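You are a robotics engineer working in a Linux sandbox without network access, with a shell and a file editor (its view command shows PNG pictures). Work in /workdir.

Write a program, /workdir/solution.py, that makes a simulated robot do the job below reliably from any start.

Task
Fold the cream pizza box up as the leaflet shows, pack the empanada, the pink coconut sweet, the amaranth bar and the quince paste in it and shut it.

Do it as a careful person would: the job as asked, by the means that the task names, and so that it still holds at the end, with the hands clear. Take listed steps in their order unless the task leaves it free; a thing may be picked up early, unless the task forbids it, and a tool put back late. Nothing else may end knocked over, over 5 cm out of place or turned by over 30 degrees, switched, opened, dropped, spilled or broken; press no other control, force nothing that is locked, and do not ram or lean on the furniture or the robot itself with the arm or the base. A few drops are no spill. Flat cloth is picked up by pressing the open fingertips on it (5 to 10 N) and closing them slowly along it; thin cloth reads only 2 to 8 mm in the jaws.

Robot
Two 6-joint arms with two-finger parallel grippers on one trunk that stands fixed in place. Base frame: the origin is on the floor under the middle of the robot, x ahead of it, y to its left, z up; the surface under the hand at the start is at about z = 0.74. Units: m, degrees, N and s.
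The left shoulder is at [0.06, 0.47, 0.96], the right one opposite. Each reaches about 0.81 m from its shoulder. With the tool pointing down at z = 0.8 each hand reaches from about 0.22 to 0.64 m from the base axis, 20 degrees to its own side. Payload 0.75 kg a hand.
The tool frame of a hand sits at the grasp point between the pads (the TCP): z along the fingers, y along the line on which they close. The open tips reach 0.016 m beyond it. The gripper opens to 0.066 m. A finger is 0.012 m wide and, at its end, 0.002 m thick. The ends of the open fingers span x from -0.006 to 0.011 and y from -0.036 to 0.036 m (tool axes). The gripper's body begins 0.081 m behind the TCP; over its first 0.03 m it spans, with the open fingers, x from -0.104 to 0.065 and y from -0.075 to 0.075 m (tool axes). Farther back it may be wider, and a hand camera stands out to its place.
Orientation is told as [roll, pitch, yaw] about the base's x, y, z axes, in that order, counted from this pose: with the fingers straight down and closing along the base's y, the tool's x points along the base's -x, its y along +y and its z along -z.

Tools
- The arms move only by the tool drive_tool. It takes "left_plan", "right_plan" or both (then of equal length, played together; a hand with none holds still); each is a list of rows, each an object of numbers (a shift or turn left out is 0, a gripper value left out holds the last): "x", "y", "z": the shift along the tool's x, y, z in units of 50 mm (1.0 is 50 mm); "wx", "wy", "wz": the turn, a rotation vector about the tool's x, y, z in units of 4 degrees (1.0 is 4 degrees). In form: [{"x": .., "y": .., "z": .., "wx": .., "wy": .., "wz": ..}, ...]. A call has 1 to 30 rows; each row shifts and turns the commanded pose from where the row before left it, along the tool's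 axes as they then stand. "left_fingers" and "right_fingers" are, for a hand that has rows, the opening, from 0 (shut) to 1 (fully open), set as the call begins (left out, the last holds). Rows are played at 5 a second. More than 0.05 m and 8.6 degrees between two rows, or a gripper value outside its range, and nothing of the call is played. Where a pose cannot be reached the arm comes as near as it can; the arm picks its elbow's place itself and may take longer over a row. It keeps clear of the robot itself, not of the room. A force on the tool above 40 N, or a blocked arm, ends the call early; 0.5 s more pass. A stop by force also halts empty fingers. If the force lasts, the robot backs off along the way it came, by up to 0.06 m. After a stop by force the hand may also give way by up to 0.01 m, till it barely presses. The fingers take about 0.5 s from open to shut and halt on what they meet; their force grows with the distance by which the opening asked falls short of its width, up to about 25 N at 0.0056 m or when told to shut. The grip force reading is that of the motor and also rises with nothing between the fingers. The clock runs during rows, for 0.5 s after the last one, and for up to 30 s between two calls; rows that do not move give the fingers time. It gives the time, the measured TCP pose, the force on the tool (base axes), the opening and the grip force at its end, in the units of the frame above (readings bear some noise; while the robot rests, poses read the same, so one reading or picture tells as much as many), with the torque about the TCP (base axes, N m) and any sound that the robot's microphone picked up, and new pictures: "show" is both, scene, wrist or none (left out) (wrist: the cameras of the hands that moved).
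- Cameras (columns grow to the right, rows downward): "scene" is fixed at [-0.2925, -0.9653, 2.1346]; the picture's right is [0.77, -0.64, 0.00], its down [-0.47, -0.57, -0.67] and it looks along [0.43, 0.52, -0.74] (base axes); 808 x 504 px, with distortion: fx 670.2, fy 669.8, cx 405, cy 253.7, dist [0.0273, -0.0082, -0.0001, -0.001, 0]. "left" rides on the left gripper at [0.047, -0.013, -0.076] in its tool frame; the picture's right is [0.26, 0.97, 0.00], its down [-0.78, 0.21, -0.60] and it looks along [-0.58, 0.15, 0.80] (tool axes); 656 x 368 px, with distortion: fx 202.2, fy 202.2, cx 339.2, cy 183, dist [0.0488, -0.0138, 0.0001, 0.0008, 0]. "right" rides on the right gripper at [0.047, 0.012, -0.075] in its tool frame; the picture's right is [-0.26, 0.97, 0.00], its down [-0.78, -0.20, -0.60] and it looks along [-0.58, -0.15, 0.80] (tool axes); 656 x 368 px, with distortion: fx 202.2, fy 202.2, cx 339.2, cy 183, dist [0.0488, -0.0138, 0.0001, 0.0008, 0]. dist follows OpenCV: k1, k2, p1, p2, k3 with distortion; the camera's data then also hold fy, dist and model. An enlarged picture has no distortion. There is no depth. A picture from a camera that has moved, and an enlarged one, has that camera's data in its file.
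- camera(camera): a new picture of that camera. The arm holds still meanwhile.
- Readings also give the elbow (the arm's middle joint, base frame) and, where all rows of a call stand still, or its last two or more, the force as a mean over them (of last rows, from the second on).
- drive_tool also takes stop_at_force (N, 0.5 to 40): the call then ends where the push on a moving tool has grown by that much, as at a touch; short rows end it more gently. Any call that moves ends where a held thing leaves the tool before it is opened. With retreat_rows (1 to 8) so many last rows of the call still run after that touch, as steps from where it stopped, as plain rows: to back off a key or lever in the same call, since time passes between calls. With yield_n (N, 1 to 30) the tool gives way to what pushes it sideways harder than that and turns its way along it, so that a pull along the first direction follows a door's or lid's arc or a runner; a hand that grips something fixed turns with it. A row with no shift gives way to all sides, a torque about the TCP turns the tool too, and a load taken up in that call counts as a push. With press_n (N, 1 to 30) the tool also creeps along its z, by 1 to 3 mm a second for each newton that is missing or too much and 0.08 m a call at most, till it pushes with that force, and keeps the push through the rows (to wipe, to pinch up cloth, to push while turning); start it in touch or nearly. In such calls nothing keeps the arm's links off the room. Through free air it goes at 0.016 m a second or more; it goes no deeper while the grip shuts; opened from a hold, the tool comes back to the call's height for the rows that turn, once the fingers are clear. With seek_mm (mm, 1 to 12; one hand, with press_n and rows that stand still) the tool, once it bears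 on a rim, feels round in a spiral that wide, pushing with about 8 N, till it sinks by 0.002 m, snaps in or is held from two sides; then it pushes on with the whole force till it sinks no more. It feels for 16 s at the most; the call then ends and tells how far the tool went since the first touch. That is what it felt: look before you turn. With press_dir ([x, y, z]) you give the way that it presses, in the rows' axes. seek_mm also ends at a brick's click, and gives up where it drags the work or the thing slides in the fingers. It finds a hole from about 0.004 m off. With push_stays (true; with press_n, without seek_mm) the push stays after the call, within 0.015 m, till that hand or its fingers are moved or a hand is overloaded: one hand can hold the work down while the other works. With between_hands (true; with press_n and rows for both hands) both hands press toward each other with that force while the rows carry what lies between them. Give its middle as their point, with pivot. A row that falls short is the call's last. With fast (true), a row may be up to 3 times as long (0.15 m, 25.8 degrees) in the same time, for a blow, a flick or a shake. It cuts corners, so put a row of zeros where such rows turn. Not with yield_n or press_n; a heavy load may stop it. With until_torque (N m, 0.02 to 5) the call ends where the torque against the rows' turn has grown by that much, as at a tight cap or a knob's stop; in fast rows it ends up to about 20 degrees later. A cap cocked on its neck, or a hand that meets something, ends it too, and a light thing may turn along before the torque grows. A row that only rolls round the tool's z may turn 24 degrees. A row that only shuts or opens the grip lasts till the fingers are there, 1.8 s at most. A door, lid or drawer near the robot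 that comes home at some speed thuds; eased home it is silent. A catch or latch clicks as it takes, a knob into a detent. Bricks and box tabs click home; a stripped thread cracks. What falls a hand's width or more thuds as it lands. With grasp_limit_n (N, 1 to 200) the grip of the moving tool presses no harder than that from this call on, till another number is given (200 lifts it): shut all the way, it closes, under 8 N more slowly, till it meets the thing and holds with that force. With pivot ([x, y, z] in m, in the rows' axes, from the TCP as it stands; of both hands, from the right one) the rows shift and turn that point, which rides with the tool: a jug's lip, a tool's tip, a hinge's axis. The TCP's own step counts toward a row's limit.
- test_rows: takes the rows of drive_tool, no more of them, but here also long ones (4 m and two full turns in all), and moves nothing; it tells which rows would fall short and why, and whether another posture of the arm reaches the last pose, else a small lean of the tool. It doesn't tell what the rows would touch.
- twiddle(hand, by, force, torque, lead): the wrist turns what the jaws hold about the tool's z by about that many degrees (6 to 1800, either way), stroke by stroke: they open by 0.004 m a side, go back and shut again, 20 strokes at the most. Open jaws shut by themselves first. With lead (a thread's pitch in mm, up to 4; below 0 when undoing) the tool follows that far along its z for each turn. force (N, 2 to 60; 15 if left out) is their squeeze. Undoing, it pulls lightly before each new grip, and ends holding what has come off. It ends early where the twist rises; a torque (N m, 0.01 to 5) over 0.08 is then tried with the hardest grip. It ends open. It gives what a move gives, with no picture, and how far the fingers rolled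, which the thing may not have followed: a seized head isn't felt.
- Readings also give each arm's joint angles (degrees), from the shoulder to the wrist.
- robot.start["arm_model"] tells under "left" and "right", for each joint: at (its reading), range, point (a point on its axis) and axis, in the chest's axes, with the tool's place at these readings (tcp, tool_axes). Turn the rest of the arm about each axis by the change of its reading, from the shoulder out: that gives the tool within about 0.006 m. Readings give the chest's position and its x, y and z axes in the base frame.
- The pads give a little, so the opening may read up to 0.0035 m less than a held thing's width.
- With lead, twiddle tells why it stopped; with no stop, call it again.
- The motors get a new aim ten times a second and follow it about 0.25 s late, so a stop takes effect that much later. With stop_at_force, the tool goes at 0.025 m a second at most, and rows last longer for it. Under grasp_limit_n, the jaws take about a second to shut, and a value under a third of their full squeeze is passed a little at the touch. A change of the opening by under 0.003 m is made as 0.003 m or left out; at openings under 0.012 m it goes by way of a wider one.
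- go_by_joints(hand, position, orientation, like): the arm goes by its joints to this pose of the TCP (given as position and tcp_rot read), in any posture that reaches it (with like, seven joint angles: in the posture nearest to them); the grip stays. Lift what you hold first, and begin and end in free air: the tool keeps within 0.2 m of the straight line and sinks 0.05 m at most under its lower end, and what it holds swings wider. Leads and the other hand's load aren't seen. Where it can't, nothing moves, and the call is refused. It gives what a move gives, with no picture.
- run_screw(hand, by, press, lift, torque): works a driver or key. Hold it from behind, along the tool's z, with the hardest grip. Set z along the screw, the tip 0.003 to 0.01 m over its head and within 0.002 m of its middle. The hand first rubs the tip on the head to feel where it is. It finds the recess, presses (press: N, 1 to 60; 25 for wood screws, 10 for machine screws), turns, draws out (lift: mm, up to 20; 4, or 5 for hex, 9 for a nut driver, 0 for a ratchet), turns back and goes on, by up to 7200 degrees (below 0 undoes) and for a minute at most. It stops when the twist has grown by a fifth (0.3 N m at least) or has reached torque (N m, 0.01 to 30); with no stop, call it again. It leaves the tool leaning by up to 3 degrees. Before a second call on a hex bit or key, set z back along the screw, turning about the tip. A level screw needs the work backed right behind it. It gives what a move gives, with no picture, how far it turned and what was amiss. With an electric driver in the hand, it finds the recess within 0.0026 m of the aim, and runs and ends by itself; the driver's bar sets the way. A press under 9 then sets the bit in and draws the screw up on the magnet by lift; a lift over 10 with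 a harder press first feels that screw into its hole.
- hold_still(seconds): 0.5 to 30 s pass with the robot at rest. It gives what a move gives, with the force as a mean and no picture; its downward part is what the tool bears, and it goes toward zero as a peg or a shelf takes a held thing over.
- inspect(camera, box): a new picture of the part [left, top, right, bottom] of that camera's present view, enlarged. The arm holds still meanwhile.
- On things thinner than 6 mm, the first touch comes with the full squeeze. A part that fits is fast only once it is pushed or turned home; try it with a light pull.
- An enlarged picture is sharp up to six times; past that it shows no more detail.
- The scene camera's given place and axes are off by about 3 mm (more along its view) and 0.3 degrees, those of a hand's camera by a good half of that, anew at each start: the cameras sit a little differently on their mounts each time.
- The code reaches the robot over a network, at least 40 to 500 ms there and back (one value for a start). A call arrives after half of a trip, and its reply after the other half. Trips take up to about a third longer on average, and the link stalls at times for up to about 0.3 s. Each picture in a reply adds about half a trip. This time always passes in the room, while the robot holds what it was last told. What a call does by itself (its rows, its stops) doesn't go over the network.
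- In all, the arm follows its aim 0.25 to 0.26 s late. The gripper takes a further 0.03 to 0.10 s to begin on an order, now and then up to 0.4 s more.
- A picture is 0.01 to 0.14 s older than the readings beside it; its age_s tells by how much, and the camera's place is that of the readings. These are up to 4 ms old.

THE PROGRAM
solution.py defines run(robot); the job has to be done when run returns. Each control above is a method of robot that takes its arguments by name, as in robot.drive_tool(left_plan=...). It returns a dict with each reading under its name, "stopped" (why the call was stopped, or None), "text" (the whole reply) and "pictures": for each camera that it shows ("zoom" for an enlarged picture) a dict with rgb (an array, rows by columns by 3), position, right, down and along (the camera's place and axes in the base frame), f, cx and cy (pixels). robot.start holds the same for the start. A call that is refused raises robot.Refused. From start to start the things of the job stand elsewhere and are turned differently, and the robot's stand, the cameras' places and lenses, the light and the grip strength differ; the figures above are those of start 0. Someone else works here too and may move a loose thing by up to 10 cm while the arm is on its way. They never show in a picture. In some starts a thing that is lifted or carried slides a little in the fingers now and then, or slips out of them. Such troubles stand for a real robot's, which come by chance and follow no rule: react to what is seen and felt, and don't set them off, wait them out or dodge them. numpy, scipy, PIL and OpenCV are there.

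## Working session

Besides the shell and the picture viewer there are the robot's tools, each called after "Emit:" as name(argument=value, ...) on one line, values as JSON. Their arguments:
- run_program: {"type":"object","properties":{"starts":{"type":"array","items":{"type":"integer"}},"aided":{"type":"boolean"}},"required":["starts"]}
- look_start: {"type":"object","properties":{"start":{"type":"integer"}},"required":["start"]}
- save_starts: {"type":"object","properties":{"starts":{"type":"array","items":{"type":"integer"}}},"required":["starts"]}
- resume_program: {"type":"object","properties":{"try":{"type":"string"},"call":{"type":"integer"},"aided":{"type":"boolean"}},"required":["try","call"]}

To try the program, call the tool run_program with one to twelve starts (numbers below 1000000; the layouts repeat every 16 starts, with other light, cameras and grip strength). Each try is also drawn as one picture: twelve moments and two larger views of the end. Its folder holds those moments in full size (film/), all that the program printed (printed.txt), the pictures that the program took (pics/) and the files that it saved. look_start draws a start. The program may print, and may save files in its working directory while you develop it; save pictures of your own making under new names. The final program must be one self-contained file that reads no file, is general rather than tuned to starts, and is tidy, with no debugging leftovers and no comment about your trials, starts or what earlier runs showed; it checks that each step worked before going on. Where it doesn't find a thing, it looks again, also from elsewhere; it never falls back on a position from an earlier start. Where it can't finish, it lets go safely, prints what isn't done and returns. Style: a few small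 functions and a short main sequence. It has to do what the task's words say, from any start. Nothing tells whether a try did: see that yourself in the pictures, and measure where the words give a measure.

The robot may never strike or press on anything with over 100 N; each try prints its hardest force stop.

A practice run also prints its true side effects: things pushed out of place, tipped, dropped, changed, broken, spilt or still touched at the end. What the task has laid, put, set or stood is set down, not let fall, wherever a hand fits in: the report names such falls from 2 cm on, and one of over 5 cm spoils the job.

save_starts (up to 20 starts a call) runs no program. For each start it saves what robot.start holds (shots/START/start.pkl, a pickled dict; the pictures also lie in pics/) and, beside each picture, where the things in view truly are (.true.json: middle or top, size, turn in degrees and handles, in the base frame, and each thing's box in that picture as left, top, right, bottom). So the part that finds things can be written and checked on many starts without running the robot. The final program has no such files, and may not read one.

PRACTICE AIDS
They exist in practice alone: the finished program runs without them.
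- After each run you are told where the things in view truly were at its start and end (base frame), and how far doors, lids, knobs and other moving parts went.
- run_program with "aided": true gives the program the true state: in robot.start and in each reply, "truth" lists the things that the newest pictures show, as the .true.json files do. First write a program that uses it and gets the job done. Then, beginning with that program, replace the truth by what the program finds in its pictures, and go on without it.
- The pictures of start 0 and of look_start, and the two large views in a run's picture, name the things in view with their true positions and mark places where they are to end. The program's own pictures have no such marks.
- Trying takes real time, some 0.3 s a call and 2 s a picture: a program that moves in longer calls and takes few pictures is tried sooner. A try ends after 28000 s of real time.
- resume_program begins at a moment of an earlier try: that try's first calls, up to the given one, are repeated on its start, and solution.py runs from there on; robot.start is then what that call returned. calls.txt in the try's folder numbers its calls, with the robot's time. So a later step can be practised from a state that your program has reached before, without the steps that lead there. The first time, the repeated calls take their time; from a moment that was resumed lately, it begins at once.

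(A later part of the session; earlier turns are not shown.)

```bash
cd /workdir && ls && cmp solution.py tmp/solution_092.py && wc -l solution.py src/*.py
```

```text
__pycache__
at.sh
b.sh
dev
dry.py
ed.py
ev.py
fv.py
fv2.py
geo.py
lg.sh
lgs.sh
mk.sh
mont.py
ov.py
pics
rect.py
runs
shots
solution.py
src
start0
tmp
tr.sh
vt.py
xc.sh
  1640 solution.py
   102 src/1_base.py
   187 src/2_arm.py
    59 src/3_view.py
   257 src/4_box.py
   154 src/5_look.py
   434 src/6_fold.py
   260 src/7_food.py
   187 src/8_main.py
   159 src/dev.py
    20 src/x_crimp.py
    38 src/x_crowd.py
    22 src/x_drag.py
    27 src/x_hold.py
    13 src/x_lid.py
    11 src/x_seat.py
     1 src/x_stop.py
  3571 total
```

View /workdir/tmp/final_092.png

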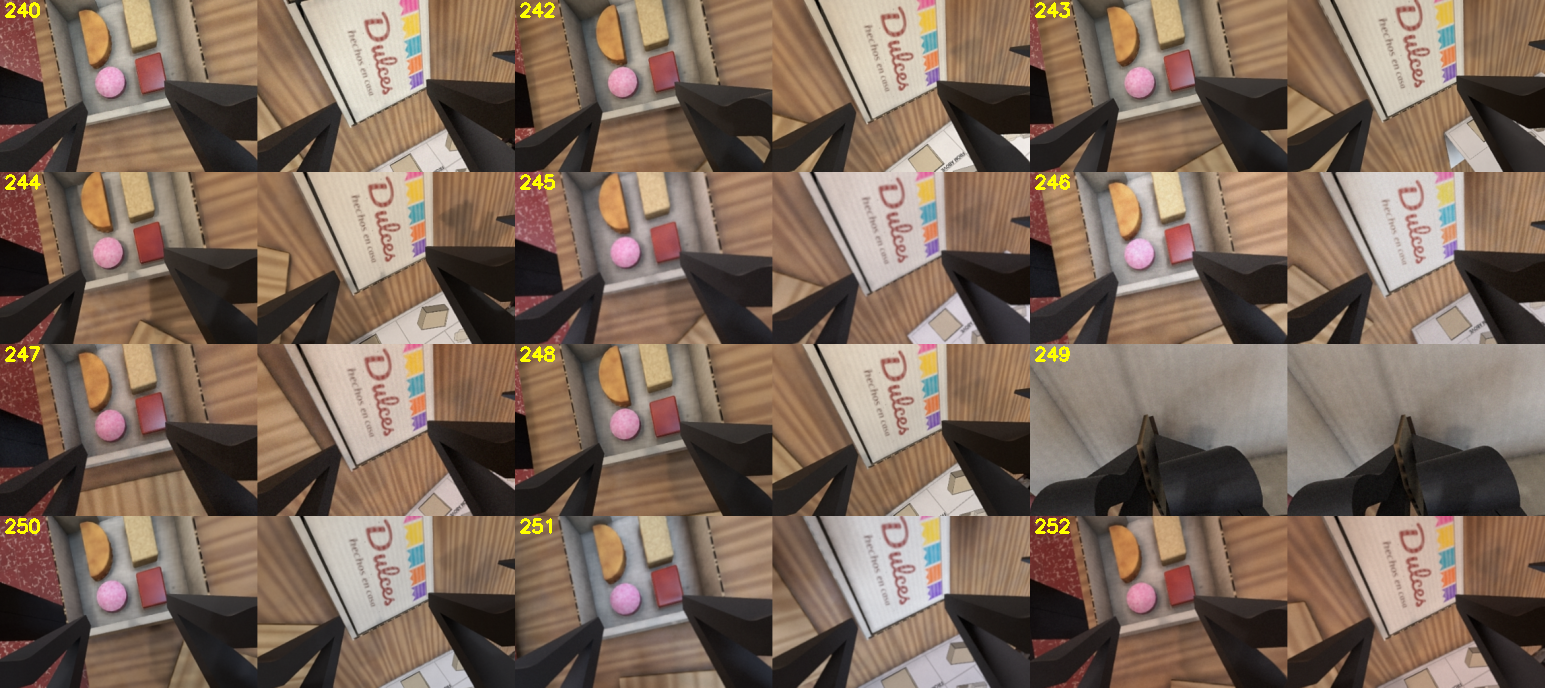

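```bash
cd /workdir; ls runs | tail -20; ls runs/092_start249; ls runs/092_start249/pics | wc -l; cat runs/092_start249/printed.txt; cat src/1_base.py src/2_arm.py
```

```text
090_start8
090_start9
091_start12
091_start13
091_start14
091_start15
091_start2
091_start7
092_start240
092_start242
092_start243
092_start244
092_start245
092_start246
092_start247
092_start248
092_start249
092_start250
092_start251
092_start252
calls.txt
film
film.png
pics
printed.txt
solution.py
510
fold_front_ears: the box is not where it was
fold_front_ears: the inner wall does not stay folded
fold_front_ears: the inner wall does not stay folded
fold_front: the right hand was stopped
fold_front: the tabs of the inner wall are not in their slots
fold_front: the tabs of the inner wall are not in their slots
fold_front: the box does not keep its place
Not done: the front wall; squaring the back ears; the wings and the flap; the back wall; packing; shutting the lid
"""Fold the pizza box as its leaflet shows, pack the four sweets in it and shut it.

Lengths are in mm and angles in degrees. A place on the box is (u, v, z): u across it, v from the
front wall toward the lid, z up from the table. The hand cameras first calibrate the arms on the flat
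blank and then follow the box and its creases with a model of its panels.
"""
import re
from collections import namedtuple
from contextlib import suppress
from copy import deepcopy
from itertools import product

import cv2
import numpy as np
from scipy.optimize import least_squares
from scipy.spatial.transform import Rotation

X, Y, Z = np.eye(3)
DOWN = np.diag([-1.0, 1.0, -1.0])
TIP = np.array([3.0, 0.0, 16.0])
TABLE = 740.0


class Mishap(Exception):
    """A step did not work out."""


def require(condition, otherwise):
    if not condition:
        raise Mishap(otherwise)


# ---------------------------------------------------------------- poses

def pose(p=(0, 0, 0), R=np.eye(3)):
    T = np.eye(4)
    T[:3, :3], T[:3, 3] = R, p
    return T


def turn(axis, angle=1.0):
    return cv2.Rodrigues(np.radians(np.asarray(axis, float) * angle))[0]


def about(point, axis, angle):
    R = turn(axis, angle)
    return pose(point - R @ point, R)


def rotation(R):
    return np.degrees(Rotation.from_matrix(R).as_rotvec())


def twist(x):
    return pose(x[:3], turn(x[3:6]))


def untwist(T):
    return np.r_[T[:3, 3], rotation(T[:3, :3])]


def inv(T):
    return pose(-T[:3, :3].T @ T[:3, 3], T[:3, :3].T)


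def apply(T, points):
    return np.asarray(points) @ T[:3, :3].T + T[:3, 3]


def blend(A, B, share):
    return A @ twist(share * untwist(inv(A) @ B))


def gap(A, B):
    """Distance and angle between two poses."""
    return np.linalg.norm(untwist(inv(A) @ B).reshape(2, 3), axis=1)


def up(T, height):
    return pose([0, 0, height]) @ T


def on_table(x, y, yaw=0.0):
    return pose([x, y, TABLE], turn(Z, yaw))


def heading(T):
    return np.degrees(np.arctan2(T[1, 0], T[0, 0]))


def cs(angle):
    return np.array([np.cos(np.radians(angle)), np.sin(np.radians(angle))])


def bearing(d):
    return np.degrees(np.arctan2(d[1], d[0]))


def unit(v):
    return v / np.maximum(np.linalg.norm(v, axis=-1, keepdims=True), 1e-9)


# ---------------------------------------------------------------- arms

class Arm:
    """One arm, with its calibration. Poses are where the tool truly is, not where it is read."""

    FRICTION = np.array([0.14, 0.47, 0.47, 0.14, 0.24, 0.15])
    FRICTION_PER_NM = np.array([0, 0.085, 0, 0, 0, 0])
    SAG = np.array([0, -0.1, -0.1, 0, 0, 0])
    SAG_PER_NM = np.array([0, -0.17, -0.05, -0.3, -0.1, 0])
    GIVE_PER_NM = np.array([0.6, 0.23, 0.25, 1.5, 1.0, 1.5])

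    def __init__(self, robot, hand):
        self.robot, self.hand, self.other = robot, hand, None
        self.side = 1 if hand == 'left' else -1
        model, chest = robot.start['arm_model'][hand], np.array(robot.start['chest position'])
        self.used = [i for i, (low, high) in enumerate(model['range']) if high > low]
        self.q0, self.axes = np.array(model['at'])[self.used], unit(np.array(model['axis'])[self.used])
        self.low, self.high = np.array(model['range'])[self.used].T
        self.pivots = 1000 * (np.array(model['point'])[self.used] + chest)
        self.tool = pose(1000 * (model['tcp'] + chest), Rotation.from_matrix(np.array(model['tool_axes']).T).as_matrix())
        self.offsets, self.base, self.mount, self.calibrated = np.zeros(6), np.eye(4), np.eye(4), False
        self.gains = np.ones(3)
        self.read(robot.start)
        self.aim, self.sent, self.way, self.heard = self.q, None, np.zeros(6), ''

    def chain(self, q):
        """The tool's pose, and each joint's place and axis."""
        T, pivots, axes = np.eye(4), [], []
        for pivot, axis, angle in zip(self.pivots, self.axes, q - self.q0):
            pivots.append(apply(T, pivot))
            axes.append(T[:3, :3] @ axis)
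            T = T @ about(pivot, axis, angle)
        return T @ self.tool, np.array(pivots), np.array(axes)

    def fk(self, q):
        return self.chain(q)[0]

    def jacobian(self, q):
        T, pivots, axes = self.chain(q)
        return T, np.vstack([np.cross(axes, T[:3, 3] - pivots).T / 1000, axes.T])

    def ik(self, goal, q):
        for _ in range(40):
            T, J = self.jacobian(q)
            error = np.r_[(goal[:3, 3] - T[:3, 3]) / 1000, np.radians(rotation(goal[:3, :3] @ T[:3, :3].T))]
            if np.abs(error).max() < 1e-6:
                break
            step = np.degrees(np.linalg.solve(J.T @ J + 1e-6 * np.eye(6), J.T @ error))
            q = np.clip(q + step * min(1, 17 / np.abs(step).max()), self.low, self.high)
        return q

    def true(self, q):
        return self.base @ self.fk(q + self.offsets)

    def joints(self, T, near=None):
        """Joint readings for a pose, by default in the usual elbow-up posture."""
        if near is None:
            toward = bearing(T[:2, 3] - self.pivots[1, :2])
            spin = (self.side * (heading(-T) - toward) + 180) % 360 - 180
            near = np.array([-self.side * toward, 30, 70, 0, 80, spin])
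        q = self.ik(inv(self.base) @ T, near + self.offsets) - self.offsets
        require(gap(self.true(q), T)[0] < 1, f'the {self.hand} hand cannot reach there')
        return q

    @property
    def T(self):
        return self.true(self.q)

    @property
    def goal(self):
        return self.true(self.aim)

    def tip(self, finger):
        """Where the tip of the finger on the tool's +y (1) or -y (-1) side is."""
        return apply(self.T, TIP + [0, finger * self.width / 2, 0])

    def read(self, reply):
        get = lambda name: np.array(reply[f'{self.hand}_{name}'])
        T = pose(1000 * get('position'), Rotation.from_euler('xyz', get('tcp_rot'), degrees=True).as_matrix() @ DOWN)
        self.q = self.ik(T, get('joint angles')[self.used])
        self.width, self.grip = 1000 * float(get('grip_width')), float(get('grasp_force'))

    def call(self, control, **arguments):
        """Use one of the robot's controls; tell why it was stopped, if it was. A stop resets both hands' commands."""
        try:
            reply = getattr(self.robot, control)(**arguments)
        except self.robot.Refused as refusal:
            self.sent = None
            raise Mishap(f'a move of the {self.hand} hand was refused') from refusal
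        self.read(reply)
        self.other.read(reply)
        self.heard += ' '.join(re.findall('heard.*', reply['text']))
        stopped = reply['stopped'] or ''.join(re.findall('out of reach', reply['text']))
        if stopped:
            self.sent = self.other.sent = None
        return stopped

    def send(self, T):
        """Set the commanded pose outright."""
        like = np.zeros(7)
        like[self.used] = self.ik(T, self.q)
        angles = Rotation.from_matrix(T[:3, :3] @ DOWN).as_euler('xyz', degrees=True)
        self.sent = None
        for _ in range(4):
            if not self.call('go_by_joints', hand=self.hand, position=(T[:3, 3] / 1000).tolist(),
                             orientation=angles.tolist(), like=like.tolist()):
                self.sent = T
                return
        raise Mishap(f'the {self.hand} hand is blocked')

    def torques(self, q):
        """What the arm's own weight asks of each joint, in N m."""
        T, pivots, axes = self.chain(q)
        centres = np.vstack([(pivots[1:5] + pivots[2:]) / 2, apply(T, [-15, 0, -110])])
        weights = np.outer([0.8, 0.4, 0.4, 0.2, 0.7], -9.81 * Z)
        return np.array([np.cross(centres - pivots[j], weights)[max(j - 1, 0):].sum(0) @ axes[j] for j in range(6)]) / 1000

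    def lead(self, q, push):
        """The command that brings the soft joints to q, pushing with a force there."""
        self.way = np.clip(self.way + (q - self.aim) / 0.06, -1, 1)
        self.aim, torques = q, self.torques(q)
        ahead = self.way * (self.FRICTION + self.FRICTION_PER_NM * np.abs(torques))
        if push is not None:
            J = self.jacobian(q)[1]
            upward = np.linalg.lstsq(J.T, ahead / self.GIVE_PER_NM, rcond=None)[0][2]
            ahead = ahead + self.GIVE_PER_NM * (J[:3].T @ (push - 0.6 * upward * Z))
        return self.fk(q + ahead + self.SAG + self.SAG_PER_NM * torques)

    def move(self, path, step=25, rate=6, grip=None, limit=None, push=None, rest=0):
        """Pass through the poses in rows of at most step mm and rate degrees, then rest for some rows."""
        if self.sent is None:
            self.aim, self.way = self.q, np.zeros(6)
            self.send(self.lead(self.q, None))
        last, aim, joints = self.goal, self.aim, []
        for goal in path if isinstance(path, list) else [path]:
            count = max(1, int(np.ceil((gap(last, goal) / [step, rate]).max() - 1e-6)))
            for i in range(count):
                aim = self.joints(blend(last, goal, (i + 1) / count), aim)
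                joints.append(aim)
            last = goal
        commands = [self.sent]
        for q in joints:
            start, T = commands[-1], self.lead(q, push)
            count = int(np.ceil(max(1, *gap(start, T) / [48, 8.3])))
            commands += [blend(start, T, (i + 1) / count) for i in range(count)]
        options = {} if grip is None else {f'{self.hand}_fingers': float(np.clip(grip / 66, 0, 1))}
        if limit is not None:
            options['grasp_limit_n'] = limit
        self.play(commands[1:] + commands[-1:] * rest, options)

    def play(self, commands, options):
        while commands:
            batch = commands[:30]
            steps = [untwist(inv(A) @ B) / [50, 50, 50, 4, 4, 4] for A, B in zip([self.sent] + batch, batch)]
            rows = [dict(zip(('x', 'y', 'z', 'wx', 'wy', 'wz'), step.tolist())) for step in steps]
            others = self.other.sent
            stopped = self.call('drive_tool', **{f'{self.hand}_plan': rows}, **options)
            require(not stopped or 'left the tool' in stopped, f'the {self.hand} hand was stopped')
            self.sent = batch[-1]
            if stopped:
                row = re.search(r'row (\d+)', stopped)
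                batch = batch[:max(int(row[1]), 1)] if row else batch
                if others is not None:
                    self.other.send(others)
                self.send(batch[-1])
            commands = commands[len(batch):]

    def travel(self, T, height=120, **options):
        """Rise till the tool is that high over the table, cross over and come down to T."""
        if gap(self.T, self.goal)[0] > 12:
            self.sent, self.aim = None, self.q
        start, end = (up(P, max(TABLE + height - P[2, 3], 0)) for P in (self.goal, T))
        first = self.joints(start, self.aim)
        last = self.joints(end)
        if start[2, 3] > self.goal[2, 3] + 1 and options:
            self.move(start)
        count = int(np.ceil(max(np.abs(last - first).max() / 10, 1)))
        self.move([self.true(q) for q in np.linspace(first, last, count + 1)] + [T], step=30, rate=7, **options)

    def wait(self, seconds):
        require(not self.call('hold_still', seconds=seconds), 'a hand is pressing too hard')

    def view(self):
        picture = self.robot.camera(camera=self.hand)['pictures'][self.hand]
        return View(picture, self.gains, self.T @ inv(self.fk(self.q)), self.mount)
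```

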